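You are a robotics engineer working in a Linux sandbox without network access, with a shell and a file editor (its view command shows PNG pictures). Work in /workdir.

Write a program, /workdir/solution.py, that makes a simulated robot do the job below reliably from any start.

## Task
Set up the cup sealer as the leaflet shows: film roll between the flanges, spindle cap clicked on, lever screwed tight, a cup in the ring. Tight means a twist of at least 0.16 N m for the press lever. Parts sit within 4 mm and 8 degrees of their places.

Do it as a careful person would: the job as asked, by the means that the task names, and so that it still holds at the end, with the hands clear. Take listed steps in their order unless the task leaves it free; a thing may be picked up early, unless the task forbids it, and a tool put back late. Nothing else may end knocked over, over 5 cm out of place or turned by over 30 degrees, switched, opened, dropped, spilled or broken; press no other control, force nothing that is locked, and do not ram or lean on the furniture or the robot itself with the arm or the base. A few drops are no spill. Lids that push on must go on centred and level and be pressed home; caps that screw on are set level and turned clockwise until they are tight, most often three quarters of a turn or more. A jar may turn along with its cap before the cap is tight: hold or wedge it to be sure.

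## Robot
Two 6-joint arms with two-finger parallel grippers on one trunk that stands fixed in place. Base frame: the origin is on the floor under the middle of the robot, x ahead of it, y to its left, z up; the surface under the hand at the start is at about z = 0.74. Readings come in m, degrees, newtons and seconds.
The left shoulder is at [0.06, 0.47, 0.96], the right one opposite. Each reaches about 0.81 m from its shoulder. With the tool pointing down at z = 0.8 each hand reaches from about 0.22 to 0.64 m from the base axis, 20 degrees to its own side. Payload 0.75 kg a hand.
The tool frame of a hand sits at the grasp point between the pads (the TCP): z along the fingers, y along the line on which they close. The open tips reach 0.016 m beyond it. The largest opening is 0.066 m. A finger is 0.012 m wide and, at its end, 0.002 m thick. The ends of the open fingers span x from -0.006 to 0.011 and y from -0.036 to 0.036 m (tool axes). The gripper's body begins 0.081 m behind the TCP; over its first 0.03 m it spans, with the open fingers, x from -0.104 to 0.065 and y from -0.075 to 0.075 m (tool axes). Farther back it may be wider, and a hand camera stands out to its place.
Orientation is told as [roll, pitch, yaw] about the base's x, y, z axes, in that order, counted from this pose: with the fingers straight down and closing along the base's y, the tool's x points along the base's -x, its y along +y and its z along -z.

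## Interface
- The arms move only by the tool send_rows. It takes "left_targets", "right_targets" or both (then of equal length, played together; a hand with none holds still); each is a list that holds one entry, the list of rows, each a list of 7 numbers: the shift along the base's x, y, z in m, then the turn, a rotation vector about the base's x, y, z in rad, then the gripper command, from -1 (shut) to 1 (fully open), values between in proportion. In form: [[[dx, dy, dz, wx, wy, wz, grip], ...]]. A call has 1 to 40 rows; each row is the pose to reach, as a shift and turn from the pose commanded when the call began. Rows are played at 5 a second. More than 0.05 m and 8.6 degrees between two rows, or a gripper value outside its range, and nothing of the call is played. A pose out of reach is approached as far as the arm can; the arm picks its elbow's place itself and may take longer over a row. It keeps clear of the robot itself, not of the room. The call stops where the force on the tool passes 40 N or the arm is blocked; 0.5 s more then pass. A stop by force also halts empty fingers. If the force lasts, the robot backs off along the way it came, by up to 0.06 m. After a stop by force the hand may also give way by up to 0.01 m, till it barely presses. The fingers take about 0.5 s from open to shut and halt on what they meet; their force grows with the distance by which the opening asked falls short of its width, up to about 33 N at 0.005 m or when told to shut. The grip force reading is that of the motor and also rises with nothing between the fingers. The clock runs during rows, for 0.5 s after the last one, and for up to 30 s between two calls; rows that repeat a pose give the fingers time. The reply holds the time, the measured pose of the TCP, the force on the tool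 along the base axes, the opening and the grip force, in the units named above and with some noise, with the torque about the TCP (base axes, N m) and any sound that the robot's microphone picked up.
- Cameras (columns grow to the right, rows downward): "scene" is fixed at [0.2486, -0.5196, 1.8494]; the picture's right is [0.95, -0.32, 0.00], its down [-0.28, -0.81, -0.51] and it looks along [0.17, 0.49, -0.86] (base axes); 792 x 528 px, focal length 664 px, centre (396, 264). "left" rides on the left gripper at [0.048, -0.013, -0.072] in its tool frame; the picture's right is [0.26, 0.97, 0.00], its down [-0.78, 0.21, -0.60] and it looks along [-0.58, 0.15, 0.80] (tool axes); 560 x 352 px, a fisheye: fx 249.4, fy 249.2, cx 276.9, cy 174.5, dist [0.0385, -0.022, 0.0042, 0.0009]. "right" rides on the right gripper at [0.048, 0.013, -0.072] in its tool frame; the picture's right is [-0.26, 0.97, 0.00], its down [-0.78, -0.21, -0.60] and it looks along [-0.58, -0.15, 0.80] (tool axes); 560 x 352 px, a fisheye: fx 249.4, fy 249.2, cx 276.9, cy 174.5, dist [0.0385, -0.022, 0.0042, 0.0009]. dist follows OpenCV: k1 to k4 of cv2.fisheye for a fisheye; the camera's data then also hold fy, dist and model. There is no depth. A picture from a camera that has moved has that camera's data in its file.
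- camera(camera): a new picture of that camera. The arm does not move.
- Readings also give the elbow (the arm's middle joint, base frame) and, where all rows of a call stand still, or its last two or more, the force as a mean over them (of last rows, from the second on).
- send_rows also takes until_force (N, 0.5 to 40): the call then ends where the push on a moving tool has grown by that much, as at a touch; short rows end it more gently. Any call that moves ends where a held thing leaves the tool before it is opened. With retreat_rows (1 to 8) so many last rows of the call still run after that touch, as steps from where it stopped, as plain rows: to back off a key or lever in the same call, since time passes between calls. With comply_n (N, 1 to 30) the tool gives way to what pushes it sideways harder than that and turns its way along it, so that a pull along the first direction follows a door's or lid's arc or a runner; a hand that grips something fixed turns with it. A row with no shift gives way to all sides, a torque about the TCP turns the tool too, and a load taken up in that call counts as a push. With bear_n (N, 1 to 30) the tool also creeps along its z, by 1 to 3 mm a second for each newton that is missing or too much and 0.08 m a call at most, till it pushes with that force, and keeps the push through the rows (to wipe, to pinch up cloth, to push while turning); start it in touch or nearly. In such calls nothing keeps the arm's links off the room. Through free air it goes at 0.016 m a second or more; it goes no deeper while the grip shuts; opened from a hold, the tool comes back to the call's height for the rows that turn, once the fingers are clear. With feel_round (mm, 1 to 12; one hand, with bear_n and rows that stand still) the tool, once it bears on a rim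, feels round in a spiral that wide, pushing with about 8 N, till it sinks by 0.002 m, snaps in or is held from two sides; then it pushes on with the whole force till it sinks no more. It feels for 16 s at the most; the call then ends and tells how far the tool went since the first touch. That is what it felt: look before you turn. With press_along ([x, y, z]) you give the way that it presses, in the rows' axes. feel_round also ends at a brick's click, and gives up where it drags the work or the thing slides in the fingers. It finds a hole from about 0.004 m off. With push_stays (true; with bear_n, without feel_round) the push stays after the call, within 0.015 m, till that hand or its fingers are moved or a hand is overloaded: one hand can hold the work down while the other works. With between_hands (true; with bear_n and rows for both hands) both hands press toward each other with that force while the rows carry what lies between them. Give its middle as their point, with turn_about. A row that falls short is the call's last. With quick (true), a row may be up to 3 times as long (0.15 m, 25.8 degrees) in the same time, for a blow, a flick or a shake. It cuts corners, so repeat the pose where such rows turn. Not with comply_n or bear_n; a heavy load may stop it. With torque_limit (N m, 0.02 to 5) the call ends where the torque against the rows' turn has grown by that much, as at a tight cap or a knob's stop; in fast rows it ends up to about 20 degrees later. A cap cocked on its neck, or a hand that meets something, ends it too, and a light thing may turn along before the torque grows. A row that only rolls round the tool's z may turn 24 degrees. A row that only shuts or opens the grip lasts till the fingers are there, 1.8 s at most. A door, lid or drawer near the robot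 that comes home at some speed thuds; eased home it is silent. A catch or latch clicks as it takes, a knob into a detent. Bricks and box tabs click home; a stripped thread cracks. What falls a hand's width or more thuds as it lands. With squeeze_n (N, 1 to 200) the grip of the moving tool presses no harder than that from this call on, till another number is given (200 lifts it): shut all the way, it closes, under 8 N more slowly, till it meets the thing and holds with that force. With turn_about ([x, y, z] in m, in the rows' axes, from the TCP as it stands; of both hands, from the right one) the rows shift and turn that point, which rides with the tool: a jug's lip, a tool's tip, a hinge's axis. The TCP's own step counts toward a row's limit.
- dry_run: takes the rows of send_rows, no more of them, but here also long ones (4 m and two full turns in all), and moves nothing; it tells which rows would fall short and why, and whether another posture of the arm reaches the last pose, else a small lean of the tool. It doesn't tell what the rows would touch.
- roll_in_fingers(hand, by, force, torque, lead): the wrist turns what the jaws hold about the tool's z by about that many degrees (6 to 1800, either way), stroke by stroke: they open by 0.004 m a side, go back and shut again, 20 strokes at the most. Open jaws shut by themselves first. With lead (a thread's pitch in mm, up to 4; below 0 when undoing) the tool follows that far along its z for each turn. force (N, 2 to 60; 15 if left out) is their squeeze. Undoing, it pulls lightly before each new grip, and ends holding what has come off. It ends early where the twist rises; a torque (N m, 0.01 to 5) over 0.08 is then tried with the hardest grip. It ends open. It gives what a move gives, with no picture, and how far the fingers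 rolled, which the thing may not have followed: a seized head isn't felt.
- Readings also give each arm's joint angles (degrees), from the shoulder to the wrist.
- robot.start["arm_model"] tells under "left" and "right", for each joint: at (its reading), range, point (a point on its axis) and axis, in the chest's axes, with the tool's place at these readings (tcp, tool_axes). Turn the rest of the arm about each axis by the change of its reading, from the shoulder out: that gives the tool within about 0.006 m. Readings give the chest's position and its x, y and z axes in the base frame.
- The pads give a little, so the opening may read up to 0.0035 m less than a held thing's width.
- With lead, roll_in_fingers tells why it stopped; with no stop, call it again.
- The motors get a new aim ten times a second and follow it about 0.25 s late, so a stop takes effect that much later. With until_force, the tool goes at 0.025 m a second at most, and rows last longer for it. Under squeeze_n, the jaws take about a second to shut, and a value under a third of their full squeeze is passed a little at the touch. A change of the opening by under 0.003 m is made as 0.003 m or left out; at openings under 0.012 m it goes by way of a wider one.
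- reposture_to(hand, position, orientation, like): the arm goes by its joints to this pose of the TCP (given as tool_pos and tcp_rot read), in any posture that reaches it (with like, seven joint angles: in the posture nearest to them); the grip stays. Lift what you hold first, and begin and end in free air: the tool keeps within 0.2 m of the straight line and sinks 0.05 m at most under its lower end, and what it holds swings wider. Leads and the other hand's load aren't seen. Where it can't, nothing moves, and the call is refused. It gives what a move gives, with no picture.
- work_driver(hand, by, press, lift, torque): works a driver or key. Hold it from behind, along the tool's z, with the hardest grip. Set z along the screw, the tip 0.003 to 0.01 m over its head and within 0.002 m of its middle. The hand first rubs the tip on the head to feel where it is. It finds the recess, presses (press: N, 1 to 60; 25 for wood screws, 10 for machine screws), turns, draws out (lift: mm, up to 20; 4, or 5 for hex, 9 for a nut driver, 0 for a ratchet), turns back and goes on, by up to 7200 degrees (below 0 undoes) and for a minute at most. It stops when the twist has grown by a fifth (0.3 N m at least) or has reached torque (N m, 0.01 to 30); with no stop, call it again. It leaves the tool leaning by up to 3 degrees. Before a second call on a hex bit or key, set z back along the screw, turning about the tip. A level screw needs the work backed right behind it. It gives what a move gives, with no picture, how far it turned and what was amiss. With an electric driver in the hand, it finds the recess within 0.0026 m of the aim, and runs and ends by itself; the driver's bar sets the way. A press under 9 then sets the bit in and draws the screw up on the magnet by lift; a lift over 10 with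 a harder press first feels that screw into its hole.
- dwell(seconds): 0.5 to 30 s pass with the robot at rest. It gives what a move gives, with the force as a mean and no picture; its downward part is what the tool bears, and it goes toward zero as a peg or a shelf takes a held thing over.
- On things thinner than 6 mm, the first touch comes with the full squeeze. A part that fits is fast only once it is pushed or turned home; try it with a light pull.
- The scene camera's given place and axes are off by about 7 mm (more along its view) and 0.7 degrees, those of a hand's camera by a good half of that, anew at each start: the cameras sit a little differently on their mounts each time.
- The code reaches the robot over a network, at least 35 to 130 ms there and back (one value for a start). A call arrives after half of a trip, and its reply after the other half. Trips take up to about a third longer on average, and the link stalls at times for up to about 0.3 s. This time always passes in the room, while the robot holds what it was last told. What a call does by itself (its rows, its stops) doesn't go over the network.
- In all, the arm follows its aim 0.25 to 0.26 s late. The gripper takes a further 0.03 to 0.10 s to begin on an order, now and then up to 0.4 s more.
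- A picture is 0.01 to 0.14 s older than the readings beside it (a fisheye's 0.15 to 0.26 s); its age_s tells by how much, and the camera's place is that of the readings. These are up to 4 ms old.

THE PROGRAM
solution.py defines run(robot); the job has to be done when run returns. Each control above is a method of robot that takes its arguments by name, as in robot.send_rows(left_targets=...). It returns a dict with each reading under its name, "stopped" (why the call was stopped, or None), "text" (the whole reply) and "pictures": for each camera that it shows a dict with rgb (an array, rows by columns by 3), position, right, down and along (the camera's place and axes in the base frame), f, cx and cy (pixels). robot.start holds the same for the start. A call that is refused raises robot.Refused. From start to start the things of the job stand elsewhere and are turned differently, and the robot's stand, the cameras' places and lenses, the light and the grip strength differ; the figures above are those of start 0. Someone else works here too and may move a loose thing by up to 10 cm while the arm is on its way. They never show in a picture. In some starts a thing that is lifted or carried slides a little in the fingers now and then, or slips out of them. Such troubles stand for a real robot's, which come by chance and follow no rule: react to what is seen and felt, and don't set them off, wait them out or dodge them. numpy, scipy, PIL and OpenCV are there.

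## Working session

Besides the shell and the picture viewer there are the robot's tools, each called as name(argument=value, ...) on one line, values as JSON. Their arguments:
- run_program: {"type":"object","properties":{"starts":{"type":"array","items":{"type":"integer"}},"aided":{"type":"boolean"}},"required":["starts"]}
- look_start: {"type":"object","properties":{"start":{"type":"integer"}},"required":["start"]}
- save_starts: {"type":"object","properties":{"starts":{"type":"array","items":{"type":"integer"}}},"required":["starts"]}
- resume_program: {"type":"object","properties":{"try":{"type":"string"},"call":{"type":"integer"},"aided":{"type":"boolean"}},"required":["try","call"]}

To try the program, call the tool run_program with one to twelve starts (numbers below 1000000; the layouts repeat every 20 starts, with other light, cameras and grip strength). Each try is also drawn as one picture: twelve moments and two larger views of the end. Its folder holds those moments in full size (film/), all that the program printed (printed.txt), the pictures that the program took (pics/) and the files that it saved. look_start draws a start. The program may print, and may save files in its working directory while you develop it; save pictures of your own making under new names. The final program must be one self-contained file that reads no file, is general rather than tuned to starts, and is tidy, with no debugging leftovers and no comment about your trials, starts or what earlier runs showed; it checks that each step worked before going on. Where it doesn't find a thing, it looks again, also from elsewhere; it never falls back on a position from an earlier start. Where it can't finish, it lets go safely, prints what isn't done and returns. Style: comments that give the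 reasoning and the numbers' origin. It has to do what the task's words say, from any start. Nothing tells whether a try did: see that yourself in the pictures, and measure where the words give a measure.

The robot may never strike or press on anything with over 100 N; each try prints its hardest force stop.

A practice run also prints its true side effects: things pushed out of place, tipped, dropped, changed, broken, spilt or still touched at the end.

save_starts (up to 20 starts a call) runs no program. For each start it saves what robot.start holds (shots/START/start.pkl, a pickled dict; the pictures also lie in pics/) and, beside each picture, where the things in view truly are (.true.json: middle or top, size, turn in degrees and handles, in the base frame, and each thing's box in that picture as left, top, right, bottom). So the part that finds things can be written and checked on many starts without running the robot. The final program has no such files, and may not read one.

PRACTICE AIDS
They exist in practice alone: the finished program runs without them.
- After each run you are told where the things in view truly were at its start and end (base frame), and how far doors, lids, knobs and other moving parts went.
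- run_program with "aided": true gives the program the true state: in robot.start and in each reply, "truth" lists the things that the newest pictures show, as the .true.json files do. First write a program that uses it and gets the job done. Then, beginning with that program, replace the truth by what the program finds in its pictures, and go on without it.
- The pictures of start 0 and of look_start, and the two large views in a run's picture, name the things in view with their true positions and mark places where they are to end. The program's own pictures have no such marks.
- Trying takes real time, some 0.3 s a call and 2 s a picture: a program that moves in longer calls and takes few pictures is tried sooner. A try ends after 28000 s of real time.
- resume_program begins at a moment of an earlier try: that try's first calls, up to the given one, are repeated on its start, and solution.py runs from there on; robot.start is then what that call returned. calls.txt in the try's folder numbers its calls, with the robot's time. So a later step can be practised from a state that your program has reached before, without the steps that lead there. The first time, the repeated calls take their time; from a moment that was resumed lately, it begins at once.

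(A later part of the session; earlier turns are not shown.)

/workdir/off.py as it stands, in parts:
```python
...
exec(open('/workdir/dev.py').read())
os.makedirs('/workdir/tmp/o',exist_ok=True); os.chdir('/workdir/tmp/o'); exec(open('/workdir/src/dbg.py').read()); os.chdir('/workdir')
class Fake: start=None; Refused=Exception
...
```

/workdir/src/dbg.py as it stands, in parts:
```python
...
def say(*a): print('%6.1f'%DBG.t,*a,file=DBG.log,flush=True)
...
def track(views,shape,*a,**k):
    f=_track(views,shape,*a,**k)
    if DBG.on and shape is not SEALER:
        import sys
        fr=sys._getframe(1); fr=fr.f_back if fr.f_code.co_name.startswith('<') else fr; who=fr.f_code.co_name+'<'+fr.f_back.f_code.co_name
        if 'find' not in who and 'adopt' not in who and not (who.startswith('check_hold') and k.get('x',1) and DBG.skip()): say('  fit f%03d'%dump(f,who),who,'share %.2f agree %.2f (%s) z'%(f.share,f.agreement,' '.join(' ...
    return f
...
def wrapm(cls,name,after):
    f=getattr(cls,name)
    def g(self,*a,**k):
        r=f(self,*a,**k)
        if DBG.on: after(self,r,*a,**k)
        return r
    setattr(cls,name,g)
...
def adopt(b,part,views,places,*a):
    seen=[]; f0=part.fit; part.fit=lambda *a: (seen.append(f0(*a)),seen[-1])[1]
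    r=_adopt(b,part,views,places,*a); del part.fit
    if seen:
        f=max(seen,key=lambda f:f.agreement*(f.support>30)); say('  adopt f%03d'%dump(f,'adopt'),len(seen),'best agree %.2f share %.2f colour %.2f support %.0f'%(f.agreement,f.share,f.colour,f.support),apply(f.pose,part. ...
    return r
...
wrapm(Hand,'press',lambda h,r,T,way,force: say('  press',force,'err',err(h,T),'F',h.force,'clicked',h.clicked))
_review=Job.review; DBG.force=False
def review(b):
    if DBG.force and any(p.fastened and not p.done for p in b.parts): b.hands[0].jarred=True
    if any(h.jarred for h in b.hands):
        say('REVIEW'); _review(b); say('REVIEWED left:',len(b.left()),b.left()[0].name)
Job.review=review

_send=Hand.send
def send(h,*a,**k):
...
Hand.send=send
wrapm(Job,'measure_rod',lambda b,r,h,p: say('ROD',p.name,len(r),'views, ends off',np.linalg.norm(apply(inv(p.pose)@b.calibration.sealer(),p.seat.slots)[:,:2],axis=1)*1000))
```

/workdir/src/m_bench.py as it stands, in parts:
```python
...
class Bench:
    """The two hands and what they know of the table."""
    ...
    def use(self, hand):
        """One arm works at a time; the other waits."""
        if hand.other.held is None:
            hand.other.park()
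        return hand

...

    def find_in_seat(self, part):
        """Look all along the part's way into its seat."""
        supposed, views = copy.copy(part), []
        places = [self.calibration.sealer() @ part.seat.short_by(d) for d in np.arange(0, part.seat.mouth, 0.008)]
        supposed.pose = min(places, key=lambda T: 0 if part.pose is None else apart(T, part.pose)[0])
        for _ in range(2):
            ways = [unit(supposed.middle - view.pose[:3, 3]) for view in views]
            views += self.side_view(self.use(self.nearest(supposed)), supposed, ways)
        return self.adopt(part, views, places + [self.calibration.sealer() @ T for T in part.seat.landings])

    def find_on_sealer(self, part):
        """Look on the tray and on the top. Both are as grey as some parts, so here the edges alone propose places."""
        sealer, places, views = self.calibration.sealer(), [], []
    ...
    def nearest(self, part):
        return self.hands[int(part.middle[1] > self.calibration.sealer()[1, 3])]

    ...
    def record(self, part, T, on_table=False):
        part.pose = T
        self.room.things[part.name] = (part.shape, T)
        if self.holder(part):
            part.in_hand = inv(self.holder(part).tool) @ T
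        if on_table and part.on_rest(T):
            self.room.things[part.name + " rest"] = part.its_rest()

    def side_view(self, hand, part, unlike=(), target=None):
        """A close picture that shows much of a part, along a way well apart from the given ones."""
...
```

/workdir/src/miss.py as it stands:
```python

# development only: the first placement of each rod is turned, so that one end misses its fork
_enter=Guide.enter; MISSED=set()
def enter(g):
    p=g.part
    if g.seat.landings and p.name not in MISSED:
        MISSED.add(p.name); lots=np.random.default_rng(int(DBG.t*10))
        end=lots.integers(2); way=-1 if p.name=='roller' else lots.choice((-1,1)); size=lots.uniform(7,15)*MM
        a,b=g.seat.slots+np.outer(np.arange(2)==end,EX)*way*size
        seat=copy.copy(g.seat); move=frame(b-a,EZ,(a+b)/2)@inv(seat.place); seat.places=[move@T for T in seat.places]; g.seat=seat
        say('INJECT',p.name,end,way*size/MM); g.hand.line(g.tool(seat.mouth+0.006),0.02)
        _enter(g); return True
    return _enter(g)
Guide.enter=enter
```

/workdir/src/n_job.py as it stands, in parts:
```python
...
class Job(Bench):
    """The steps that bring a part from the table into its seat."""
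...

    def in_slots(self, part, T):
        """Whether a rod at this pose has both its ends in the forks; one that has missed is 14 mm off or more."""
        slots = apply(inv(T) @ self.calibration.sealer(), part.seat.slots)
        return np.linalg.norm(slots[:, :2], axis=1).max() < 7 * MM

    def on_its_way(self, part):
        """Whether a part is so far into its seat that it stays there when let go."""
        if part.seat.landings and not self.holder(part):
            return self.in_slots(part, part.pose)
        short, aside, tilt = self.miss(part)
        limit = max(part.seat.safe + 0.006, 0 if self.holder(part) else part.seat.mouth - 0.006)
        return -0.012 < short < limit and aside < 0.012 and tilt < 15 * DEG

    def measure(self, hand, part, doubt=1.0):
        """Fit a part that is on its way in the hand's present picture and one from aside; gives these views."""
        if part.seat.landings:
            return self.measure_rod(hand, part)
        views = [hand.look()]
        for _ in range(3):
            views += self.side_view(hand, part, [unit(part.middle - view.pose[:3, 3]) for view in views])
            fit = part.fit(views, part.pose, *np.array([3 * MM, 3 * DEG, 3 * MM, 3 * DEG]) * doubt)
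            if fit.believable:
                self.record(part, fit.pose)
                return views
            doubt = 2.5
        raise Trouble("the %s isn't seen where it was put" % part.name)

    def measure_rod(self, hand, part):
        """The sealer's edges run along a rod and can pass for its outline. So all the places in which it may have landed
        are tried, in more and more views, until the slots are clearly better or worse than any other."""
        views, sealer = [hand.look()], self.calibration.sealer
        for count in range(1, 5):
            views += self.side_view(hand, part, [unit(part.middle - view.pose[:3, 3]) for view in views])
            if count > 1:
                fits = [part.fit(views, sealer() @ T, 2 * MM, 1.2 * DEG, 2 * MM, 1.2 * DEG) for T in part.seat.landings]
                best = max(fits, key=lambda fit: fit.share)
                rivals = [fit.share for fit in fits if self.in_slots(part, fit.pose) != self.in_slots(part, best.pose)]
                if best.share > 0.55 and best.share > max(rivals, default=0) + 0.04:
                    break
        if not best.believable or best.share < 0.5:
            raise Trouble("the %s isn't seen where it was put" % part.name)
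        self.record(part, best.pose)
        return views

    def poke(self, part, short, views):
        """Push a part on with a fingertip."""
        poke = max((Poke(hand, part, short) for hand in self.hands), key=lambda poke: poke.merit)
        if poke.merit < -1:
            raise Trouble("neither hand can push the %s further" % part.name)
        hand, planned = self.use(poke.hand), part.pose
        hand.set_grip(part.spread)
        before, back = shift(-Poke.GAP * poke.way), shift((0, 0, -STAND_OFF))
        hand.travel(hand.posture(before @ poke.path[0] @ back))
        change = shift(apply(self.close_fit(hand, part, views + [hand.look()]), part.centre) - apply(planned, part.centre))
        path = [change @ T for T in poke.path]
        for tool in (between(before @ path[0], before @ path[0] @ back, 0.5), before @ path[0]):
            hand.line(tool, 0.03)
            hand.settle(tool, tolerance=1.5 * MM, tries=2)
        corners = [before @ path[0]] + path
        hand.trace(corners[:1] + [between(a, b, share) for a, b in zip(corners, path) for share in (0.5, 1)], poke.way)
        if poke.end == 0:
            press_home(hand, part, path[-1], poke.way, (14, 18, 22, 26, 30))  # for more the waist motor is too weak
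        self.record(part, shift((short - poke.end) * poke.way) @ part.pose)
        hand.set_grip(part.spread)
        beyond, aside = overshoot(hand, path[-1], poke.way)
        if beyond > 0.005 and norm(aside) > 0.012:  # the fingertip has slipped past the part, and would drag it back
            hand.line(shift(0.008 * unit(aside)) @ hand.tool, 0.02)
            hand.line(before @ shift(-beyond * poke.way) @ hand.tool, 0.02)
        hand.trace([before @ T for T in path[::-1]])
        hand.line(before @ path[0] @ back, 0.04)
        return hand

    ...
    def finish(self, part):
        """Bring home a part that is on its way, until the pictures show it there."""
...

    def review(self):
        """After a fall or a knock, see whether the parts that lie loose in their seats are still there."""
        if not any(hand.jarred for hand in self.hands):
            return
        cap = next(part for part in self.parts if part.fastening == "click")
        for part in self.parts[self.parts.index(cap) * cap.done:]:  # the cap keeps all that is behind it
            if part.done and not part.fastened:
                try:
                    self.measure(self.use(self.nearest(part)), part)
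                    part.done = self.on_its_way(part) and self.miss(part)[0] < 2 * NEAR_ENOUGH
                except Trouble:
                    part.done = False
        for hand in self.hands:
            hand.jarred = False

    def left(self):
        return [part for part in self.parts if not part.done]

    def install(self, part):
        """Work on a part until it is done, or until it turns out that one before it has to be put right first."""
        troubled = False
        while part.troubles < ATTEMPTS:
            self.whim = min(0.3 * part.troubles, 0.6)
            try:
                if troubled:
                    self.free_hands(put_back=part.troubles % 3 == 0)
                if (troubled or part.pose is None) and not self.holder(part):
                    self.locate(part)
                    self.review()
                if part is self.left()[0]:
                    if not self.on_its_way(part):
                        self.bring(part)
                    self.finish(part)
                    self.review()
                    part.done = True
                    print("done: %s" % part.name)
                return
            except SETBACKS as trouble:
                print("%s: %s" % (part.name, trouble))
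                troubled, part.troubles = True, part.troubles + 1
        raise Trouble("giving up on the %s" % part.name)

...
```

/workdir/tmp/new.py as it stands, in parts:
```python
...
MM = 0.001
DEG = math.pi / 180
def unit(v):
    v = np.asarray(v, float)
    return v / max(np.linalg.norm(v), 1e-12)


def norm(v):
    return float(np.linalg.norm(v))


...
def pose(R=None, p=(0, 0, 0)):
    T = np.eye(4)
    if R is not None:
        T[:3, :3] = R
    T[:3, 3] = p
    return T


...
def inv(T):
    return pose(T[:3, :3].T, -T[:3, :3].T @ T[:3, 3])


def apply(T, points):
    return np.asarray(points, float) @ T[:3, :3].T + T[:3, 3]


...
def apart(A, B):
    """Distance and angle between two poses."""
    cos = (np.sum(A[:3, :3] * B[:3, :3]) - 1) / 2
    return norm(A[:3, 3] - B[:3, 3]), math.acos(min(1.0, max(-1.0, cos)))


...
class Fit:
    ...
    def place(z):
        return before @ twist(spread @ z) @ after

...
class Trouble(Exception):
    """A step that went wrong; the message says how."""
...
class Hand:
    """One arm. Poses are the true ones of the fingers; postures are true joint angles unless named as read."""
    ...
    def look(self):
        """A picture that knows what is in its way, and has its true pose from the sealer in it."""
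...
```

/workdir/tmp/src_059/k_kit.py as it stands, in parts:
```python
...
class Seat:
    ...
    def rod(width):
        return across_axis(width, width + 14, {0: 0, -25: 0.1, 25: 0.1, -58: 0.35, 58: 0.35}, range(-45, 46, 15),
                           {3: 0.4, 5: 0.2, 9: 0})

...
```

run_program(starts=[412,413,414,417,419,410], aided=false)

```text
start 412: the program ran to its end; ended at 1885 s after 623 calls; force stops 0; side effects: none; picture: runs/062_start412/film.png
truly, at the start (base frame, m): orange flange middle [0.52, -0.159, 0.788], turned 85.0 degrees; orange flange middle [0.512, -0.241, 0.788], turned 85.0 degrees; film roll middle [0.355, -0.176, 0.776], turned 155.0 degrees; steel roller middle [0.651, 0.313, 0.766], turned 99.0 degrees; blue winder middle [0.59, 0.336, 0.766], turned 85.0 degrees; drip pan middle [0.339, 0.517, 0.756], turned -103.0 degrees; cup ring middle [0.331, 0.348, 0.75], turned -161.0 degrees; plastic cup middle [0.48, 0.325, 0.792], turned -90.0 degrees; spindle cap middle [0.357, -0.311, 0.768], turned -61.0 degrees; press lever middle [0.504, 0.569, 0.753], turned -37.0 degrees; roll rest middle [0.355, -0.176, 0.746], turned -115.0 degrees
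truly, at the end (base frame, m): orange flange middle [0.615, 0.169, 1.054], turned -180.0 degrees; orange flange middle [0.615, 0.018, 1.054], turned -1.0 degrees; film roll middle [0.615, 0.094, 1.054], turned 0.0 degrees; steel roller middle [0.445, 0.101, 0.905], turned -180.0 degrees; blue winder middle [0.48, 0.092, 1.012], turned 0.0 degrees; drip pan middle [0.37, 0.101, 0.771], turned -90.0 degrees; cup ring middle [0.371, 0.101, 0.88], turned 45.0 degrees; plastic cup middle [0.37, 0.1, 0.84], turned 8.0 degrees; spindle cap middle [0.615, -0.006, 1.055], turned 0.0 degrees; press lever middle [0.528, 0.1, 1.09], turned -160.0 degrees; lever block middle [0.49, 0.48, 0.765], turned -90.0 degrees; cap rest middle [0.356, -0.312, 0.746], turned -61.0 degrees

start 413: the program ran to its end; ended at 1842 s after 630 calls; force stops 0; side effects: none; picture: runs/062_start413/film.png
truly, at the start (base frame, m): orange flange middle [0.507, -0.138, 0.788], turned 85.0 degrees; orange flange middle [0.5, -0.22, 0.788], turned 85.0 degrees; film roll middle [0.368, -0.099, 0.776], turned 170.0 degrees; steel roller middle [0.68, 0.241, 0.766], turned 104.0 degrees; blue winder middle [0.603, 0.33, 0.766], turned 83.0 degrees; drip pan middle [0.357, 0.526, 0.756], turned 4.0 degrees; cup ring middle [0.333, 0.293, 0.75], turned -89.0 degrees; plastic cup middle [0.476, 0.304, 0.792], turned -82.0 degrees; spindle cap middle [0.566, -0.29, 0.768], turned -93.0 degrees; press lever middle [0.571, 0.596, 0.753], turned 145.0 degrees; roll rest middle [0.368, -0.099, 0.746], turned -101.0 degrees
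truly, at the end (base frame, m): orange flange middle [0.615, 0.169, 1.054], turned -180.0 degrees; orange flange middle [0.615, 0.019, 1.054], turned 0.0 degrees; film roll middle [0.615, 0.094, 1.054], turned 0.0 degrees; steel roller middle [0.444, 0.1, 0.905], turned 0.0 degrees; blue winder middle [0.481, 0.092, 1.012], turned 0.0 degrees; drip pan middle [0.37, 0.101, 0.771], turned -90.0 degrees; cup ring middle [0.372, 0.1, 0.88], turned -79.0 degrees; plastic cup middle [0.371, 0.099, 0.84], turned -29.0 degrees; spindle cap middle [0.615, -0.006, 1.055], turned 0.0 degrees; press lever middle [0.528, 0.1, 1.09], turned 118.0 degrees; lever block middle [0.49, 0.48, 0.765], turned -90.0 degrees

start 414: the program ran to its end; ended at 1873 s after 627 calls; force stops 0; side effects: none; picture: runs/062_start414/film.png
truly, at the start (base frame, m): orange flange middle [0.501, -0.072, 0.788], turned 88.0 degrees; orange flange middle [0.498, -0.154, 0.788], turned 88.0 degrees; film roll middle [0.38, -0.151, 0.776], turned -177.0 degrees; steel roller middle [0.72, 0.277, 0.766], turned 155.0 degrees; blue winder middle [0.578, 0.335, 0.766], turned 79.0 degrees; drip pan middle [0.423, 0.508, 0.756], turned -67.0 degrees; cup ring middle [0.326, 0.301, 0.75], turned 39.0 degrees; plastic cup middle [0.48, 0.32, 0.792], turned -90.0 degrees; spindle cap middle [0.355, -0.277, 0.768], turned -124.0 degrees; press lever middle [0.553, 0.51, 0.844], turned -88.0 degrees; roll rest middle [0.38, -0.151, 0.746], turned -88.0 degrees; cap rest middle [0.355, -0.276, 0.746], turned -124.0 degrees; flange rest middle [0.5, -0.113, 0.753], turned -92.0 degrees
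truly, at the end (base frame, m): orange flange middle [0.615, 0.169, 1.054], turned 180.0 degrees; orange flange middle [0.615, 0.018, 1.054], turned 0.0 degrees; film roll middle [0.615, 0.094, 1.054], turned 0.0 degrees; steel roller middle [0.445, 0.101, 0.905], turned 0.0 degrees; blue winder middle [0.481, 0.091, 1.012], turned 0.0 degrees; drip pan middle [0.37, 0.099, 0.771], turned -90.0 degrees; cup ring middle [0.372, 0.101, 0.88], turned 117.0 degrees; plastic cup middle [0.373, 0.101, 0.84], turned -64.0 degrees; spindle cap middle [0.615, -0.006, 1.055], turned 0.0 degrees; press lever middle [0.528, 0.1, 1.09], turned -90.0 degrees

start 417: the program ran to its end; ended at 1943 s after 637 calls; force stops 0; side effects: none; picture: runs/062_start417/film.png
truly, at the start (base frame, m): orange flange middle [0.472, -0.062, 0.788], turned 113.0 degrees; orange flange middle [0.504, -0.138, 0.788], turned 113.0 degrees; film roll middle [0.344, -0.104, 0.776], turned -162.0 degrees; steel roller middle [0.666, 0.325, 0.766], turned 87.0 degrees; blue winder middle [0.59, 0.32, 0.766], turned 83.0 degrees; drip pan middle [0.325, 0.501, 0.756], turned -12.0 degrees; cup ring middle [0.331, 0.27, 0.75], turned -83.0 degrees; plastic cup middle [0.472, 0.315, 0.792], turned -79.0 degrees; spindle cap middle [0.47, -0.329, 0.768], turned -108.0 degrees; press lever middle [0.507, 0.549, 0.753], turned -52.0 degrees; roll rest middle [0.344, -0.104, 0.746], turned -73.0 degrees; flange rest middle [0.488, -0.1, 0.753], turned -67.0 degrees
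truly, at the end (base frame, m): orange flange middle [0.615, 0.169, 1.054], turned -180.0 degrees; orange flange middle [0.615, 0.018, 1.054], turned 0.0 degrees; film roll middle [0.615, 0.094, 1.054], turned 0.0 degrees; steel roller middle [0.444, 0.099, 0.905], turned -180.0 degrees; blue winder middle [0.48, 0.09, 1.012], turned 180.0 degrees; drip pan middle [0.37, 0.101, 0.771], turned -90.0 degrees; cup ring middle [0.372, 0.101, 0.88], turned -49.0 degrees; plastic cup middle [0.372, 0.1, 0.84], turned 57.0 degrees; spindle cap middle [0.615, -0.006, 1.055], turned 0.0 degrees; press lever middle [0.528, 0.1, 1.09], turned -160.0 degrees; lever block middle [0.49, 0.48, 0.765], turned -90.0 degrees

start 419: the program ran to its end; ended at 2114 s after 717 calls; force stops 1, the hardest at 40 N; side effects: none; picture: runs/062_start419/film.png
truly, at the start (base frame, m): orange flange middle [0.499, -0.147, 0.788], turned 125.0 degrees; orange flange middle [0.547, -0.214, 0.788], turned 125.0 degrees; film roll middle [0.332, -0.152, 0.776], turned -151.0 degrees; steel roller middle [0.648, 0.323, 0.766], turned 120.0 degrees; blue winder middle [0.573, 0.314, 0.766], turned 85.0 degrees; drip pan middle [0.332, 0.473, 0.756], turned 43.0 degrees; cup ring middle [0.331, 0.318, 0.75], turned -78.0 degrees; plastic cup middle [0.471, 0.282, 0.792], turned -94.0 degrees; spindle cap middle [0.411, -0.355, 0.768], turned -55.0 degrees; press lever middle [0.496, 0.42, 0.753], turned -60.0 degrees; roll rest middle [0.332, -0.152, 0.746], turned -62.0 degrees
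truly, at the end (base frame, m): orange flange middle [0.615, 0.169, 1.054], turned 180.0 degrees; orange flange middle [0.615, 0.019, 1.054], turned -2.0 degrees; film roll middle [0.615, 0.094, 1.054], turned 0.0 degrees; steel roller middle [0.445, 0.099, 0.905], turned 180.0 degrees; blue winder middle [0.48, 0.092, 1.012], turned 0.0 degrees; drip pan middle [0.37, 0.1, 0.771], turned -90.0 degrees; cup ring middle [0.372, 0.1, 0.88], turned 130.0 degrees; plastic cup middle [0.372, 0.099, 0.84], turned -84.0 degrees; spindle cap middle [0.615, -0.006, 1.055], turned 0.0 degrees; press lever middle [0.528, 0.1, 1.09], turned 92.0 degrees; lever block middle [0.49, 0.48, 0.765], turned -90.0 degrees; cap rest middle [0.412, -0.354, 0.746], turned -55.0 degrees

start 410: the program ran to its end; ended at 1783 s after 631 calls; force stops 2, the hardest at 40 N; side effects: none; picture: runs/062_start410/film.png
truly, at the start (base frame, m): orange flange middle [0.547, -0.148, 0.788], turned 118.0 degrees; orange flange middle [0.586, -0.221, 0.788], turned 118.0 degrees; film roll middle [0.403, -0.2, 0.776], turned -149.0 degrees; steel roller middle [0.671, 0.326, 0.766], turned 78.0 degrees; blue winder middle [0.592, 0.385, 0.766], turned 93.0 degrees; drip pan middle [0.318, 0.504, 0.756], turned -108.0 degrees; cup ring middle [0.335, 0.293, 0.75], turned -125.0 degrees; plastic cup middle [0.479, 0.324, 0.792], turned -93.0 degrees; spindle cap middle [0.355, -0.342, 0.768], turned -86.0 degrees; press lever middle [0.505, 0.546, 0.753], turned -175.0 degrees; roll rest middle [0.403, -0.2, 0.746], turned -60.0 degrees
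truly, at the end (base frame, m): orange flange middle [0.615, 0.169, 1.054], turned 180.0 degrees; orange flange middle [0.615, 0.018, 1.054], turned -1.0 degrees; film roll middle [0.615, 0.094, 1.054], turned 0.0 degrees; steel roller middle [0.445, 0.1, 0.905], turned 0.0 degrees; blue winder middle [0.48, 0.091, 1.012], turned 0.0 degrees; drip pan middle [0.37, 0.1, 0.771], turned -89.0 degrees; cup ring middle [0.371, 0.099, 0.88], turned -92.0 degrees; plastic cup middle [0.372, 0.099, 0.84], turned 141.0 degrees; spindle cap middle [0.615, -0.006, 1.055], turned 0.0 degrees; press lever middle [0.528, 0.1, 1.09], turned 119.0 degrees; cap rest middle [0.353, -0.341, 0.746], turned -87.0 degrees; lever block middle [0.49, 0.48, 0.765], turned -90.0 degrees
```

```bash
cd /workdir; for d in runs/062_start*; do echo "## $d"; grep -E "INJECT|ROD |PRINT [^d]|STOP|FIND|TEXT heard: [^s]" $d/log.txt | tr -s ' ' | cut -c1-330; done
```

```text
## runs/062_start410
 198.6 STOP right row 9 (right hand): the force on the tool passed its limit at 40 N (the readings are from q [ 53. 46. 41. -61. 54. 69.] F [-4.6 -0.2 4.1] tool [ 578.8 -7.2 1067.5] held inner flange near [('sealer', 1), ('furniture', 34)] follow<trace<line<slide<bring<install<install<run<<module>
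 200.4 STOP right row 7 (right hand): the force on the tool passed its limit at 40 N (the readings are from q [ 53. 46. 41. -61. 53. 68.] F [-5.8 -4. 3.4] tool [ 578.7 -7.1 1067.6] held inner flange near [('sealer', 0), ('furniture', 34)] follow<trace<wiggle<slide<bring<install<install<run<<module>
 200.4 PRINT inner flange: the right arm was stopped: stopped in row 7 (right hand): the force on the tool passed its limit at 40 N (the readings are from after the stop); the commanded pose is now the measured one | send<send<follow<trace<wiggle<g<slide<g<bring<install
 223.8 FIND find_in_seat inner flange True [ 613.7 1.7 1053.5] [-4.7 99.9 -2.3]
 707.0 INJECT roller 0 -12.578050302387327
 741.0 ROD roller 3 views, ends off [29.7 2.1]
 741.0 PRINT roller: the roller has not stayed in its place | finish<install
 754.7 FIND find_in_seat roller True [432.7 98.6 889.5] [13.1 98.4 12.3]
 860.1 ROD roller 3 views, ends off [2.3 0.6]
 941.2 INJECT winder 1 14.931855655015397
 948.2 PRINT winder: the winder sticks before it is safe to let go | bring<install
 998.6 ROD winder 3 views, ends off [0.3 0.4]
## runs/062_start412
 656.0 INJECT roller 1 -9.141060767540683
 694.4 ROD roller 3 views, ends off [ 0.3 25.8]
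 694.4 PRINT roller: the roller has not stayed in its place | finish<install
 718.0 FIND find_in_seat roller True [434.6 97.8 894.4] [ -9.9 98.8 -11.7]
 819.8 ROD roller 3 views, ends off [0.4 1. ]
 890.4 INJECT winder 0 11.494535420867345
 912.6 ROD winder 3 views, ends off [29. 0.7]
 912.6 PRINT winder: the winder has not stayed in its place | finish<install
 940.7 FIND find_in_seat winder True [ 490.2 91.2 1000.8] [-13.5 98.4 12.1]
1063.2 ROD winder 3 views, ends off [0.6 0.4]
## runs/062_start413
 665.1 INJECT roller 1 -7.676616118747755
 692.6 PRINT roller: the roller sticks before it is safe to let go | bring<install
 746.0 ROD roller 3 views, ends off [1.4 0.5]
 825.4 INJECT winder 0 -9.001685880640402
 848.7 ROD winder 3 views, ends off [18.2 0.4]
 848.7 PRINT winder: the winder has not stayed in its place | finish<install
 876.0 FIND find_in_seat winder True [ 471.2 89.7 1019.8] [ 6. 99.5 -8.5]
1004.0 ROD winder 3 views, ends off [1. 0.7]
## runs/062_start414
 702.6 INJECT roller 1 -13.535586603630648
 736.0 ROD roller 3 views, ends off [ 0.5 25.7]
 736.0 PRINT roller: the roller has not stayed in its place | finish<install
 752.8 FIND find_in_seat roller True [443.8 96.4 892.9] [ -8.2 97.6 -20.2]
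 849.9 ROD roller 3 views, ends off [1.5 0.5]
 925.4 INJECT winder 1 -14.136534075152358
 932.3 PRINT winder: the winder sticks before it is safe to let go | bring<install
 983.4 ROD winder 3 views, ends off [0.3 0.4]
## runs/062_start417
 683.9 INJECT roller 1 -11.766696404542763
 722.9 ROD roller 3 views, ends off [ 2. 28.5]
 722.9 PRINT roller: the roller has not stayed in its place | finish<install
 745.1 FIND find_in_seat roller True [424. 106.4 892.2] [ -6.4 99. -12.4]
 858.6 ROD roller 3 views, ends off [0.4 0.8]
 945.1 INJECT winder 1 9.802410403042023
 974.7 ROD winder 3 views, ends off [ 1.2 28.4]
 974.7 PRINT winder: the winder has not stayed in its place | finish<install
1005.4 FIND find_in_seat winder True [ 481.3 99.8 1002.7] [ 11.3 98.6 -12. ]
1129.9 ROD winder 3 views, ends off [0.3 0.1]
## runs/062_start419
 202.2 STOP right row 9 (right hand): the force on the tool passed its limit at 40 N (the readings are from q [ 53. 47. 40. -62. 54. 70.] F [-5.2 -1.9 1.7] tool [ 580.8 -8.9 1068.4] held inner flange near [('sealer', 0), ('furniture', 34)] follow<trace<line<slide<bring<install<install<run<<module>
 733.6 INJECT roller 0 -7.312236929559068
 759.7 ROD roller 3 views, ends off [25.6 1.9]
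 759.7 PRINT roller: the roller has not stayed in its place | finish<install
 770.8 FIND find_in_seat roller True [446. 100.4 890.3] [-9.5 97.2 21.4]
 878.7 ROD roller 3 views, ends off [ 1.3 15.2]
 878.7 PRINT roller: the roller has not stayed in its place | finish<install
 896.2 FIND find_in_seat roller True [442.5 96.5 912.2] [-3.2 99.5 9.8]
1001.1 ROD roller 3 views, ends off [1.9 0.6]
1021.6 PRINT winder: the winder is not where it was | close_fit<pick<bring<install
1036.5 FIND find_near winder True [574.2 311.4 766.2] [ 8.4 99.6 0.4]
1112.1 INJECT winder 1 7.862337961895409
1145.6 ROD winder 3 views, ends off [17.4 27.3]
1145.6 PRINT winder: the winder has not stayed in its place | finish<install
1173.7 FIND find_in_seat winder True [ 484.7 88. 1010.8] [ 16.2 96.4 -21.1]
1297.8 ROD winder 3 views, ends off [0.2 0.1]
```

```bash
cd /workdir && python3 - <<'EOF'
def sub(f,a,b):
    s=open(f).read(); assert s.count(a)==1,(f,a,s.count(a)); open(f,'w').write(s.replace(a,b))
s=open('src/n_job.py').read()
i=s.index('    def measure_rod('); j=s.index('    def poke(')
s=s[:i]+s[j:]
i=s.index('    def in_slots('); j=s.index('    def on_its_way(')
s=s[:i]+s[j:]
i=s.index('    def measure('); j=s.index('    def poke(')
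s=s[:i]+'''    def measure(self, hand, part):
        """Fit a part that is on its way in the hand's present picture and others from aside; gives these views."""
        views, find = [hand.look()], self.find_at_forks if part.seat.landings else self.find_as_put
        if not find(hand, part, views):
            raise Trouble("the %s isn't seen where it was put" % part.name)
        return views

'''+s[j:]
open('src/n_job.py','w').write(s)
sub('src/n_job.py','''    def review(self):
        """After a fall or a knock, see whether the parts that lie loose in their seats are still there."""
        if not any(hand.jarred for hand in self.hands):
            return
        cap = next(part for part in self.parts if part.fastening == "click")
        for part in self.parts[self.parts.index(cap) * cap.done:]:  # the cap keeps all that is behind it
            if part.done and not part.fastened:
''','''    def review(self, last=False):
        """After a fall or a knock, see whether the parts that lie loose in their seats are still there. The rods lie so
        open that a mere touch could lift them out unheard, so they are also looked at last of all."""
        jarred = any(hand.jarred for hand in self.hands)
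        cap = next(part for part in self.parts if part.fastening == "click")
        for part in self.parts[self.parts.index(cap) * cap.done:]:  # the cap keeps all that is behind it
            if part.done and not part.fastened and (jarred or last and part.seat.landings):
''')
sub('src/n_job.py','''                    self.finish(part)
                    self.review()
''','''                    self.finish(part)
                    self.review(last=part is self.parts[-1])
''')
sub('src/m_bench.py','''    def find_in_seat(self, part):
        """Look all along the part's way into its seat."""
        supposed, views = copy.copy(part), []
''','''    def find_as_put(self, hand, part, views):
        """Look for a part where it is thought to be, adding to the given views."""
        for doubt in (1, 2.5, 2.5):
            views += self.side_view(hand, part, [unit(part.middle - view.pose[:3, 3]) for view in views])
            fit = part.fit(views, part.pose, *np.array([3 * MM, 3 * DEG, 3 * MM, 3 * DEG]) * doubt)
            if fit.believable:
                self.record(part, fit.pose)
                return True
        return False

    def find_at_forks(self, hand, part, views):
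        """The same for a rod. The sealer's edges run along it and can pass for its outline, so every place in which it may
        have landed is tried, in three views or more, until the slots are clearly better or worse than any other place."""
        supposed, sealer = copy.copy(part), self.calibration.sealer
        supposed.pose = sealer() @ part.seat.place
        for count in range(len(views) + 1, 6):
            views += self.side_view(hand, supposed, [unit(supposed.middle - view.pose[:3, 3]) for view in views])
            if count >= 3:
                fits = [part.fit(views, sealer() @ T, 2 * MM, 1.2 * DEG, 2 * MM, 1.2 * DEG) for T in part.seat.landings]
                best = max(fits, key=lambda fit: fit.share)
                rivals = [fit.share for fit in fits if self.in_slots(part, fit.pose) != self.in_slots(part, best.pose)]
                # The true place has a share of 0.6 to 0.8, and mostly 0.05 to 0.25 more than the next best.
                if best.share > max([0.51, *rivals]) + 0.04:
                    break
        found = best.believable and best.share > 0.5
        if found:
            self.record(part, best.pose)
        return found

    def in_slots(self, part, T):
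        """Whether a rod at this pose has both its ends in the forks; an end that has missed is 14 mm off or more."""
        slots = apply(inv(T) @ self.calibration.sealer(), part.seat.slots)
        return np.linalg.norm(slots[:, :2], axis=1).max() < 7 * MM

    def find_in_seat(self, part):
        """Look all along the part's way into its seat."""
        supposed, views = copy.copy(part), []
''')
sub('src/m_bench.py','''        supposed.pose = min(places, key=lambda T: 0 if part.pose is None else apart(T, part.pose)[0])
        for _ in range(2):
            ways = [unit(supposed.middle - view.pose[:3, 3]) for view in views]
            views += self.side_view(self.use(self.nearest(supposed)), supposed, ways)
        return self.adopt(part, views, places + [self.calibration.sealer() @ T for T in part.seat.landings])
''','''        supposed.pose = min(places, key=lambda T: 0 if part.pose is None else apart(T, part.pose)[0])
        hand = self.use(self.nearest(supposed))
        if part.seat.landings:
            return self.find_at_forks(hand, part, views)
        for _ in range(2):
            views += self.side_view(hand, supposed, [unit(supposed.middle - view.pose[:3, 3]) for view in views])
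        return self.adopt(part, views, places)
''')
s=open('src/dbg.py').read()
i=s.index('_review=Job.review'); j=s.index('_send=Hand.send')
s=s[:i]+'''_review=Job.review
def review(b,last=False):
    if last or any(h.jarred for h in b.hands):
        say('REVIEW'); _review(b,last); say('REVIEWED left:',len(b.left()),b.left()[0].name)
Job.review=review
'''+s[j:]
s=s.replace("wrapm(Job,'measure_rod',lambda b,r,h,p: say('ROD',p.name,len(r),'views, ends off',","wrapm(Bench,'find_at_forks',lambda b,r,h,p,v: say('ROD',p.name,r,len(v),'views, ends off',")
s=s.replace("if 'find' not in who and 'adopt'","if ('find' not in who or 'find_as_put' in who) and 'adopt'")
open('src/dbg.py','w').write(s)
EOF
cat >> src/miss.py <<'EOF'
_rod_init=Bench.__init__
def _rod_init2(b,robot):
    _rod_init(b,robot)
    if int(abs(robot.start['left_tool_pos'][0])*1e4)%2: MISSED.update(('roller','winder'))
Bench.__init__=_rod_init2
EOF
./build.sh src/dbg.py src/miss.py && grep -n "def nearest" -A3 src/m_bench.py && grep -n "measure(" src/*.py | grep -v exp
```

```text
219:    def nearest(self, part):
220-        return self.hands[int(part.middle[1] > self.calibration.sealer()[1, 3])]
221-
222-    def holder(self, part):
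src/n_job.py:197:    def measure(self, hand, part):
src/n_job.py:285:            views = self.measure(hand, part)
src/n_job.py:348:                    self.measure(self.use(self.nearest(part)), part)
src/try2.py:12:        views=b.measure(h,p); h.clicked=False; b.poke(p,MM,views)
```

run_program(starts=[420,421,422,423,424,425,426,427,428,429], aided=false)

```text
start 420: the program ran to its end; ended at 2082 s after 668 calls; force stops 0; side effects: none; picture: runs/063_start420/film.png
truly, at the start (base frame, m): orange flange middle [0.523, -0.117, 0.788], turned 100.0 degrees; orange flange middle [0.538, -0.198, 0.788], turned 100.0 degrees; film roll middle [0.317, -0.122, 0.776], turned 180.0 degrees; steel roller middle [0.639, 0.269, 0.766], turned 47.0 degrees; blue winder middle [0.543, 0.315, 0.766], turned 86.0 degrees; drip pan middle [0.302, 0.485, 0.756], turned 94.0 degrees; cup ring middle [0.308, 0.321, 0.75], turned -87.0 degrees; plastic cup middle [0.439, 0.289, 0.792], turned -103.0 degrees; spindle cap middle [0.388, -0.287, 0.768], turned -72.0 degrees; press lever middle [0.436, 0.479, 0.844], turned -91.0 degrees; roll rest middle [0.317, -0.122, 0.746], turned -91.0 degrees
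truly, at the end (base frame, m): orange flange middle [0.565, 0.169, 1.054], turned 180.0 degrees; orange flange middle [0.565, 0.018, 1.054], turned 1.0 degrees; film roll middle [0.565, 0.094, 1.054], turned 0.0 degrees; steel roller middle [0.395, 0.1, 0.905], turned -180.0 degrees; blue winder middle [0.429, 0.092, 1.012], turned 0.0 degrees; drip pan middle [0.32, 0.101, 0.771], turned -90.0 degrees; cup ring middle [0.322, 0.101, 0.88], turned 130.0 degrees; plastic cup middle [0.322, 0.1, 0.84], turned -27.0 degrees; spindle cap middle [0.565, -0.006, 1.055], turned 0.0 degrees; press lever middle [0.478, 0.1, 1.09], turned -11.0 degrees; lever block middle [0.436, 0.479, 0.765], turned -91.0 degrees

start 421: the program ran to its end; ended at 2167 s after 698 calls; force stops 0; side effects: none; picture: runs/063_start421/film.png
truly, at the start (base frame, m): orange flange middle [0.48, -0.182, 0.788], turned 108.0 degrees; orange flange middle [0.505, -0.261, 0.788], turned 108.0 degrees; film roll middle [0.322, -0.186, 0.776], turned -149.0 degrees; steel roller middle [0.652, 0.228, 0.766], turned 91.0 degrees; blue winder middle [0.543, 0.309, 0.766], turned 86.0 degrees; drip pan middle [0.309, 0.501, 0.756], turned -53.0 degrees; cup ring middle [0.308, 0.267, 0.75], turned -91.0 degrees; plastic cup middle [0.444, 0.193, 0.792], turned -102.0 degrees; spindle cap middle [0.352, -0.325, 0.768], turned -112.0 degrees; press lever middle [0.51, 0.543, 0.753], turned -70.0 degrees; cap rest middle [0.352, -0.325, 0.746], turned -112.0 degrees; flange rest middle [0.493, -0.222, 0.753], turned -72.0 degrees
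truly, at the end (base frame, m): orange flange middle [0.565, 0.119, 1.054], turned -180.0 degrees; orange flange middle [0.565, -0.032, 1.054], turned 0.0 degrees; film roll middle [0.565, 0.044, 1.054], turned 0.0 degrees; steel roller middle [0.395, 0.051, 0.905], turned 0.0 degrees; blue winder middle [0.43, 0.04, 1.012], turned 0.0 degrees; drip pan middle [0.32, 0.051, 0.771], turned -90.0 degrees; cup ring middle [0.322, 0.05, 0.88], turned -13.0 degrees; plastic cup middle [0.323, 0.05, 0.84], turned -156.0 degrees; spindle cap middle [0.565, -0.056, 1.055], turned 0.0 degrees; press lever middle [0.478, 0.05, 1.09], turned 151.0 degrees; lever block middle [0.44, 0.43, 0.765], turned -90.0 degrees; cap rest middle [0.351, -0.324, 0.746], turned -112.0 degrees

start 422: the program ran to its end; ended at 2040 s after 880 calls; force stops 0; side effects: none; picture: runs/063_start422/film.png
truly, at the start (base frame, m): orange flange middle [0.53, -0.248, 0.788], turned 118.0 degrees; orange flange middle [0.569, -0.321, 0.788], turned 118.0 degrees; film roll middle [0.325, -0.262, 0.776], turned 142.0 degrees; steel roller middle [0.633, 0.25, 0.766], turned 74.0 degrees; blue winder middle [0.575, 0.229, 0.767], turned 1.0 degrees; drip pan middle [0.358, 0.479, 0.756], turned -41.0 degrees; cup ring middle [0.333, 0.187, 0.75], turned -101.0 degrees; plastic cup middle [0.48, 0.22, 0.792], turned -90.0 degrees; spindle cap middle [0.434, -0.428, 0.768], turned -72.0 degrees; press lever middle [0.54, 0.325, 0.753], turned 163.0 degrees; lever block middle [0.49, 0.38, 0.765], turned -90.0 degrees; roll rest middle [0.325, -0.262, 0.746], turned -129.0 degrees
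truly, at the end (base frame, m): orange flange middle [0.615, 0.069, 1.054], turned 180.0 degrees; orange flange middle [0.615, -0.081, 1.054], turned -1.0 degrees; film roll middle [0.615, -0.006, 1.054], turned 0.0 degrees; steel roller middle [0.444, 0.0, 0.905], turned 0.0 degrees; blue winder middle [0.48, -0.009, 1.012], turned 0.0 degrees; drip pan middle [0.37, 0.001, 0.771], turned -90.0 degrees; cup ring middle [0.373, 0.0, 0.88], turned -106.0 degrees; plastic cup middle [0.373, 0.0, 0.84], turned -10.0 degrees; spindle cap middle [0.615, -0.106, 1.055], turned 0.0 degrees; press lever middle [0.528, 0.0, 1.09], turned 70.0 degrees; cap rest middle [0.433, -0.428, 0.746], turned -72.0 degrees

start 423: the program ran to its end; ended at 2041 s after 696 calls; force stops 0; side effects: none; picture: runs/063_start423/film.png
truly, at the start (base frame, m): orange flange middle [0.555, -0.161, 0.788], turned 56.0 degrees; orange flange middle [0.509, -0.229, 0.788], turned 56.0 degrees; film roll middle [0.351, -0.153, 0.776], turned -169.0 degrees; steel roller middle [0.657, 0.29, 0.766], turned 34.0 degrees; blue winder middle [0.565, 0.346, 0.766], turned 90.0 degrees; drip pan middle [0.324, 0.476, 0.756], turned -67.0 degrees; cup ring middle [0.339, 0.298, 0.75], turned -99.0 degrees; plastic cup middle [0.48, 0.32, 0.792], turned -90.0 degrees; spindle cap middle [0.356, -0.337, 0.768], turned -70.0 degrees; press lever middle [0.476, 0.394, 0.753], turned -47.0 degrees; roll rest middle [0.351, -0.153, 0.746], turned -80.0 degrees
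truly, at the end (base frame, m): orange flange middle [0.615, 0.169, 1.054], turned -180.0 degrees; orange flange middle [0.615, 0.019, 1.054], turned 180.0 degrees; film roll middle [0.615, 0.094, 1.054], turned 0.0 degrees; steel roller middle [0.445, 0.1, 0.905], turned 0.0 degrees; blue winder middle [0.481, 0.092, 1.012], turned 0.0 degrees; drip pan middle [0.37, 0.099, 0.771], turned -90.0 degrees; cup ring middle [0.372, 0.101, 0.88], turned -73.0 degrees; plastic cup middle [0.372, 0.1, 0.84], turned -87.0 degrees; press lever middle [0.528, 0.1, 1.09], turned -169.0 degrees; cap rest middle [0.355, -0.337, 0.746], turned -70.0 degrees; lever block middle [0.49, 0.48, 0.765], turned -90.0 degrees

start 424: the program ran to its end; ended at 2295 s after 821 calls; force stops 0; side effects: none; picture: runs/063_start424/film.png
truly, at the start (base frame, m): orange flange middle [0.517, -0.204, 0.788], turned 78.0 degrees; orange flange middle [0.5, -0.285, 0.788], turned 78.0 degrees; film roll middle [0.371, -0.134, 0.776], turned 153.0 degrees; steel roller middle [0.636, 0.313, 0.766], turned 116.0 degrees; blue winder middle [0.565, 0.296, 0.766], turned 90.0 degrees; drip pan middle [0.334, 0.532, 0.756], turned -147.0 degrees; cup ring middle [0.324, 0.269, 0.75], turned -57.0 degrees; plastic cup middle [0.474, 0.261, 0.792], turned -80.0 degrees; spindle cap middle [0.385, -0.283, 0.768], turned -79.0 degrees; press lever middle [0.459, 0.368, 0.753], turned 140.0 degrees; roll rest middle [0.371, -0.134, 0.746], turned -118.0 degrees; cap rest middle [0.385, -0.282, 0.746], turned -79.0 degrees
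truly, at the end (base frame, m): orange flange middle [0.615, 0.119, 1.054], turned 180.0 degrees; orange flange middle [0.615, -0.031, 1.054], turned 0.0 degrees; film roll middle [0.615, 0.044, 1.054], turned 0.0 degrees; steel roller middle [0.445, 0.05, 0.905], turned 0.0 degrees; blue winder middle [0.48, 0.04, 1.012], turned 0.0 degrees; drip pan middle [0.37, 0.05, 0.771], turned -89.0 degrees; cup ring middle [0.371, 0.051, 0.88], turned 130.0 degrees; plastic cup middle [0.371, 0.05, 0.84], turned -3.0 degrees; spindle cap middle [0.615, -0.056, 1.055], turned 0.0 degrees; press lever middle [0.528, 0.05, 1.09], turned 150.0 degrees; lever block middle [0.49, 0.43, 0.765], turned -90.0 degrees

start 425: the program ran to its end; ended at 2380 s after 828 calls; force stops 0; side effects: none; picture: runs/063_start425/film.png
truly, at the start (base frame, m): orange flange middle [0.466, -0.194, 0.788], turned 75.0 degrees; orange flange middle [0.445, -0.274, 0.788], turned 75.0 degrees; film roll middle [0.327, -0.18, 0.776], turned -169.0 degrees; steel roller middle [0.68, 0.215, 0.766], turned 130.0 degrees; blue winder middle [0.588, 0.279, 0.766], turned 77.0 degrees; drip pan middle [0.352, 0.501, 0.756], turned 119.0 degrees; cup ring middle [0.336, 0.308, 0.75], turned -113.0 degrees; plastic cup middle [0.48, 0.257, 0.792], turned -86.0 degrees; spindle cap middle [0.42, -0.362, 0.768], turned -56.0 degrees; press lever middle [0.562, 0.411, 0.753], turned -33.0 degrees; roll rest middle [0.327, -0.18, 0.746], turned -80.0 degrees; flange rest middle [0.456, -0.234, 0.753], turned -105.0 degrees
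truly, at the end (base frame, m): orange flange middle [0.615, 0.119, 1.054], turned -180.0 degrees; orange flange middle [0.615, -0.032, 1.054], turned 1.0 degrees; film roll middle [0.615, 0.044, 1.054], turned 0.0 degrees; steel roller middle [0.444, 0.051, 0.905], turned -180.0 degrees; blue winder middle [0.48, 0.042, 1.012], turned 0.0 degrees; drip pan middle [0.37, 0.051, 0.771], turned -90.0 degrees; cup ring middle [0.371, 0.051, 0.88], turned 136.0 degrees; plastic cup middle [0.371, 0.05, 0.84], turned 172.0 degrees; spindle cap middle [0.615, -0.056, 1.055], turned 0.0 degrees; press lever middle [0.528, 0.05, 1.09], turned -1.0 degrees; lever block middle [0.49, 0.43, 0.765], turned -90.0 degrees; cap rest middle [0.421, -0.361, 0.746], turned -55.0 degrees

start 426: the program ran to its end; ended at 1686 s after 598 calls; force stops 0; side effects: none; picture: runs/063_start426/film.png
truly, at the start (base frame, m): orange flange middle [0.52, -0.135, 0.788], turned 106.0 degrees; orange flange middle [0.542, -0.214, 0.788], turned 106.0 degrees; film roll middle [0.383, -0.139, 0.776], turned 152.0 degrees; steel roller middle [0.724, 0.3, 0.766], turned 62.0 degrees; blue winder middle [0.618, 0.327, 0.766], turned 63.0 degrees; drip pan middle [0.348, 0.488, 0.756], turned 57.0 degrees; cup ring middle [0.33, 0.285, 0.75], turned -76.0 degrees; plastic cup middle [0.493, 0.313, 0.792], turned -91.0 degrees; spindle cap middle [0.445, -0.284, 0.768], turned -95.0 degrees; press lever middle [0.536, 0.584, 0.753], turned -174.0 degrees; roll rest middle [0.383, -0.139, 0.746], turned -119.0 degrees
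truly, at the end (base frame, m): orange flange middle [0.615, 0.169, 1.054], turned 180.0 degrees; orange flange middle [0.615, 0.018, 1.054], turned 0.0 degrees; film roll middle [0.615, 0.094, 1.054], turned 0.0 degrees; steel roller middle [0.444, 0.1, 0.905], turned -180.0 degrees; blue winder middle [0.48, 0.09, 1.012], turned 0.0 degrees; drip pan middle [0.37, 0.101, 0.771], turned -90.0 degrees; cup ring middle [0.372, 0.101, 0.88], turned 62.0 degrees; plastic cup middle [0.372, 0.101, 0.84], turned -111.0 degrees; spindle cap middle [0.615, -0.006, 1.055], turned 0.0 degrees; press lever middle [0.528, 0.1, 1.09], turned 115.0 degrees; lever block middle [0.49, 0.48, 0.765], turned -90.0 degrees

start 427: the program ran to its end; ended at 2146 s after 751 calls; force stops 0; side effects: none; picture: runs/063_start427/film.png
truly, at the start (base frame, m): orange flange middle [0.551, -0.196, 0.788], turned 109.0 degrees; orange flange middle [0.579, -0.274, 0.788], turned 109.0 degrees; film roll middle [0.433, -0.2, 0.776], turned -170.0 degrees; steel roller middle [0.688, 0.289, 0.766], turned 115.0 degrees; blue winder middle [0.578, 0.26, 0.766], turned 172.0 degrees; drip pan middle [0.323, 0.47, 0.756], turned -173.0 degrees; cup ring middle [0.332, 0.28, 0.75], turned -111.0 degrees; plastic cup middle [0.485, 0.29, 0.792], turned -86.0 degrees; spindle cap middle [0.377, -0.316, 0.768], turned -116.0 degrees; press lever middle [0.46, 0.5, 0.753], turned -110.0 degrees; roll rest middle [0.433, -0.2, 0.746], turned -80.0 degrees; cap rest middle [0.377, -0.315, 0.746], turned -116.0 degrees
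truly, at the end (base frame, m): orange flange middle [0.615, 0.119, 1.054], turned 180.0 degrees; orange flange middle [0.615, -0.032, 1.054], turned -2.0 degrees; film roll middle [0.615, 0.044, 1.054], turned 0.0 degrees; steel roller middle [0.445, 0.051, 0.905], turned 0.0 degrees; blue winder middle [0.48, 0.042, 1.012], turned 0.0 degrees; drip pan middle [0.37, 0.051, 0.771], turned -90.0 degrees; cup ring middle [0.372, 0.051, 0.88], turned 61.0 degrees; plastic cup middle [0.372, 0.05, 0.84], turned -89.0 degrees; spindle cap middle [0.615, -0.056, 1.055], turned 0.0 degrees; press lever middle [0.528, 0.05, 1.09], turned 150.0 degrees; lever block middle [0.49, 0.43, 0.765], turned -90.0 degrees; cap rest middle [0.376, -0.315, 0.746], turned -117.0 degrees

start 428: the program ran to its end; ended at 2579 s after 1129 calls; force stops 0; side effects: none; picture: runs/063_start428/film.png
truly, at the start (base frame, m): orange flange middle [0.525, -0.235, 0.788], turned 105.0 degrees; orange flange middle [0.547, -0.314, 0.788], turned 105.0 degrees; film roll middle [0.377, -0.178, 0.776], turned 155.0 degrees; steel roller middle [0.674, 0.198, 0.766], turned 104.0 degrees; blue winder middle [0.568, 0.255, 0.766], turned 95.0 degrees; drip pan middle [0.365, 0.356, 0.756], turned -47.0 degrees; cup ring middle [0.337, 0.186, 0.75], turned -92.0 degrees; plastic cup middle [0.466, 0.208, 0.792], turned -93.0 degrees; spindle cap middle [0.56, -0.443, 0.768], turned -71.0 degrees; press lever middle [0.576, 0.487, 0.753], turned -44.0 degrees; roll rest middle [0.377, -0.177, 0.746], turned -111.0 degrees
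truly, at the end (base frame, m): orange flange middle [0.615, 0.069, 1.054], turned -180.0 degrees; orange flange middle [0.615, -0.081, 1.054], turned 1.0 degrees; film roll middle [0.615, -0.006, 1.054], turned 0.0 degrees; steel roller middle [0.444, 0.001, 0.905], turned -180.0 degrees; blue winder middle [0.48, -0.01, 1.012], turned 0.0 degrees; drip pan middle [0.37, 0.001, 0.771], turned -90.0 degrees; cup ring middle [0.372, -0.001, 0.88], turned -94.0 degrees; plastic cup middle [0.373, -0.001, 0.84], turned -64.0 degrees; spindle cap middle [0.615, -0.106, 1.055], turned 0.0 degrees; press lever middle [0.528, 0.0, 1.09], turned 154.0 degrees

start 429: the program ran to its end; ended at 2165 s after 729 calls; force stops 0; side effects: none; picture: runs/063_start429/film.png
truly, at the start (base frame, m): orange flange middle [0.548, -0.15, 0.788], turned 100.0 degrees; orange flange middle [0.563, -0.231, 0.788], turned 100.0 degrees; film roll middle [0.382, -0.119, 0.776], turned -150.0 degrees; steel roller middle [0.733, 0.282, 0.766], turned 60.0 degrees; blue winder middle [0.612, 0.36, 0.766], turned 88.0 degrees; drip pan middle [0.356, 0.446, 0.756], turned 177.0 degrees; cup ring middle [0.355, 0.276, 0.75], turned -90.0 degrees; plastic cup middle [0.492, 0.347, 0.792], turned -116.0 degrees; spindle cap middle [0.496, -0.319, 0.768], turned -116.0 degrees; press lever middle [0.494, 0.51, 0.844], turned -101.0 degrees; roll rest middle [0.382, -0.119, 0.746], turned -61.0 degrees
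truly, at the end (base frame, m): orange flange middle [0.615, 0.169, 1.054], turned -180.0 degrees; orange flange middle [0.615, 0.018, 1.054], turned -1.0 degrees; film roll middle [0.615, 0.094, 1.054], turned 0.0 degrees; steel roller middle [0.445, 0.099, 0.905], turned 0.0 degrees; blue winder middle [0.481, 0.091, 1.012], turned 0.0 degrees; drip pan middle [0.37, 0.101, 0.771], turned -90.0 degrees; cup ring middle [0.372, 0.099, 0.88], turned 113.0 degrees; plastic cup middle [0.373, 0.098, 0.84], turned -176.0 degrees; spindle cap middle [0.615, -0.006, 1.055], turned 0.0 degrees; press lever middle [0.528, 0.1, 1.09], turned -102.0 degrees; lever block middle [0.496, 0.51, 0.765], turned -102.0 degrees
```

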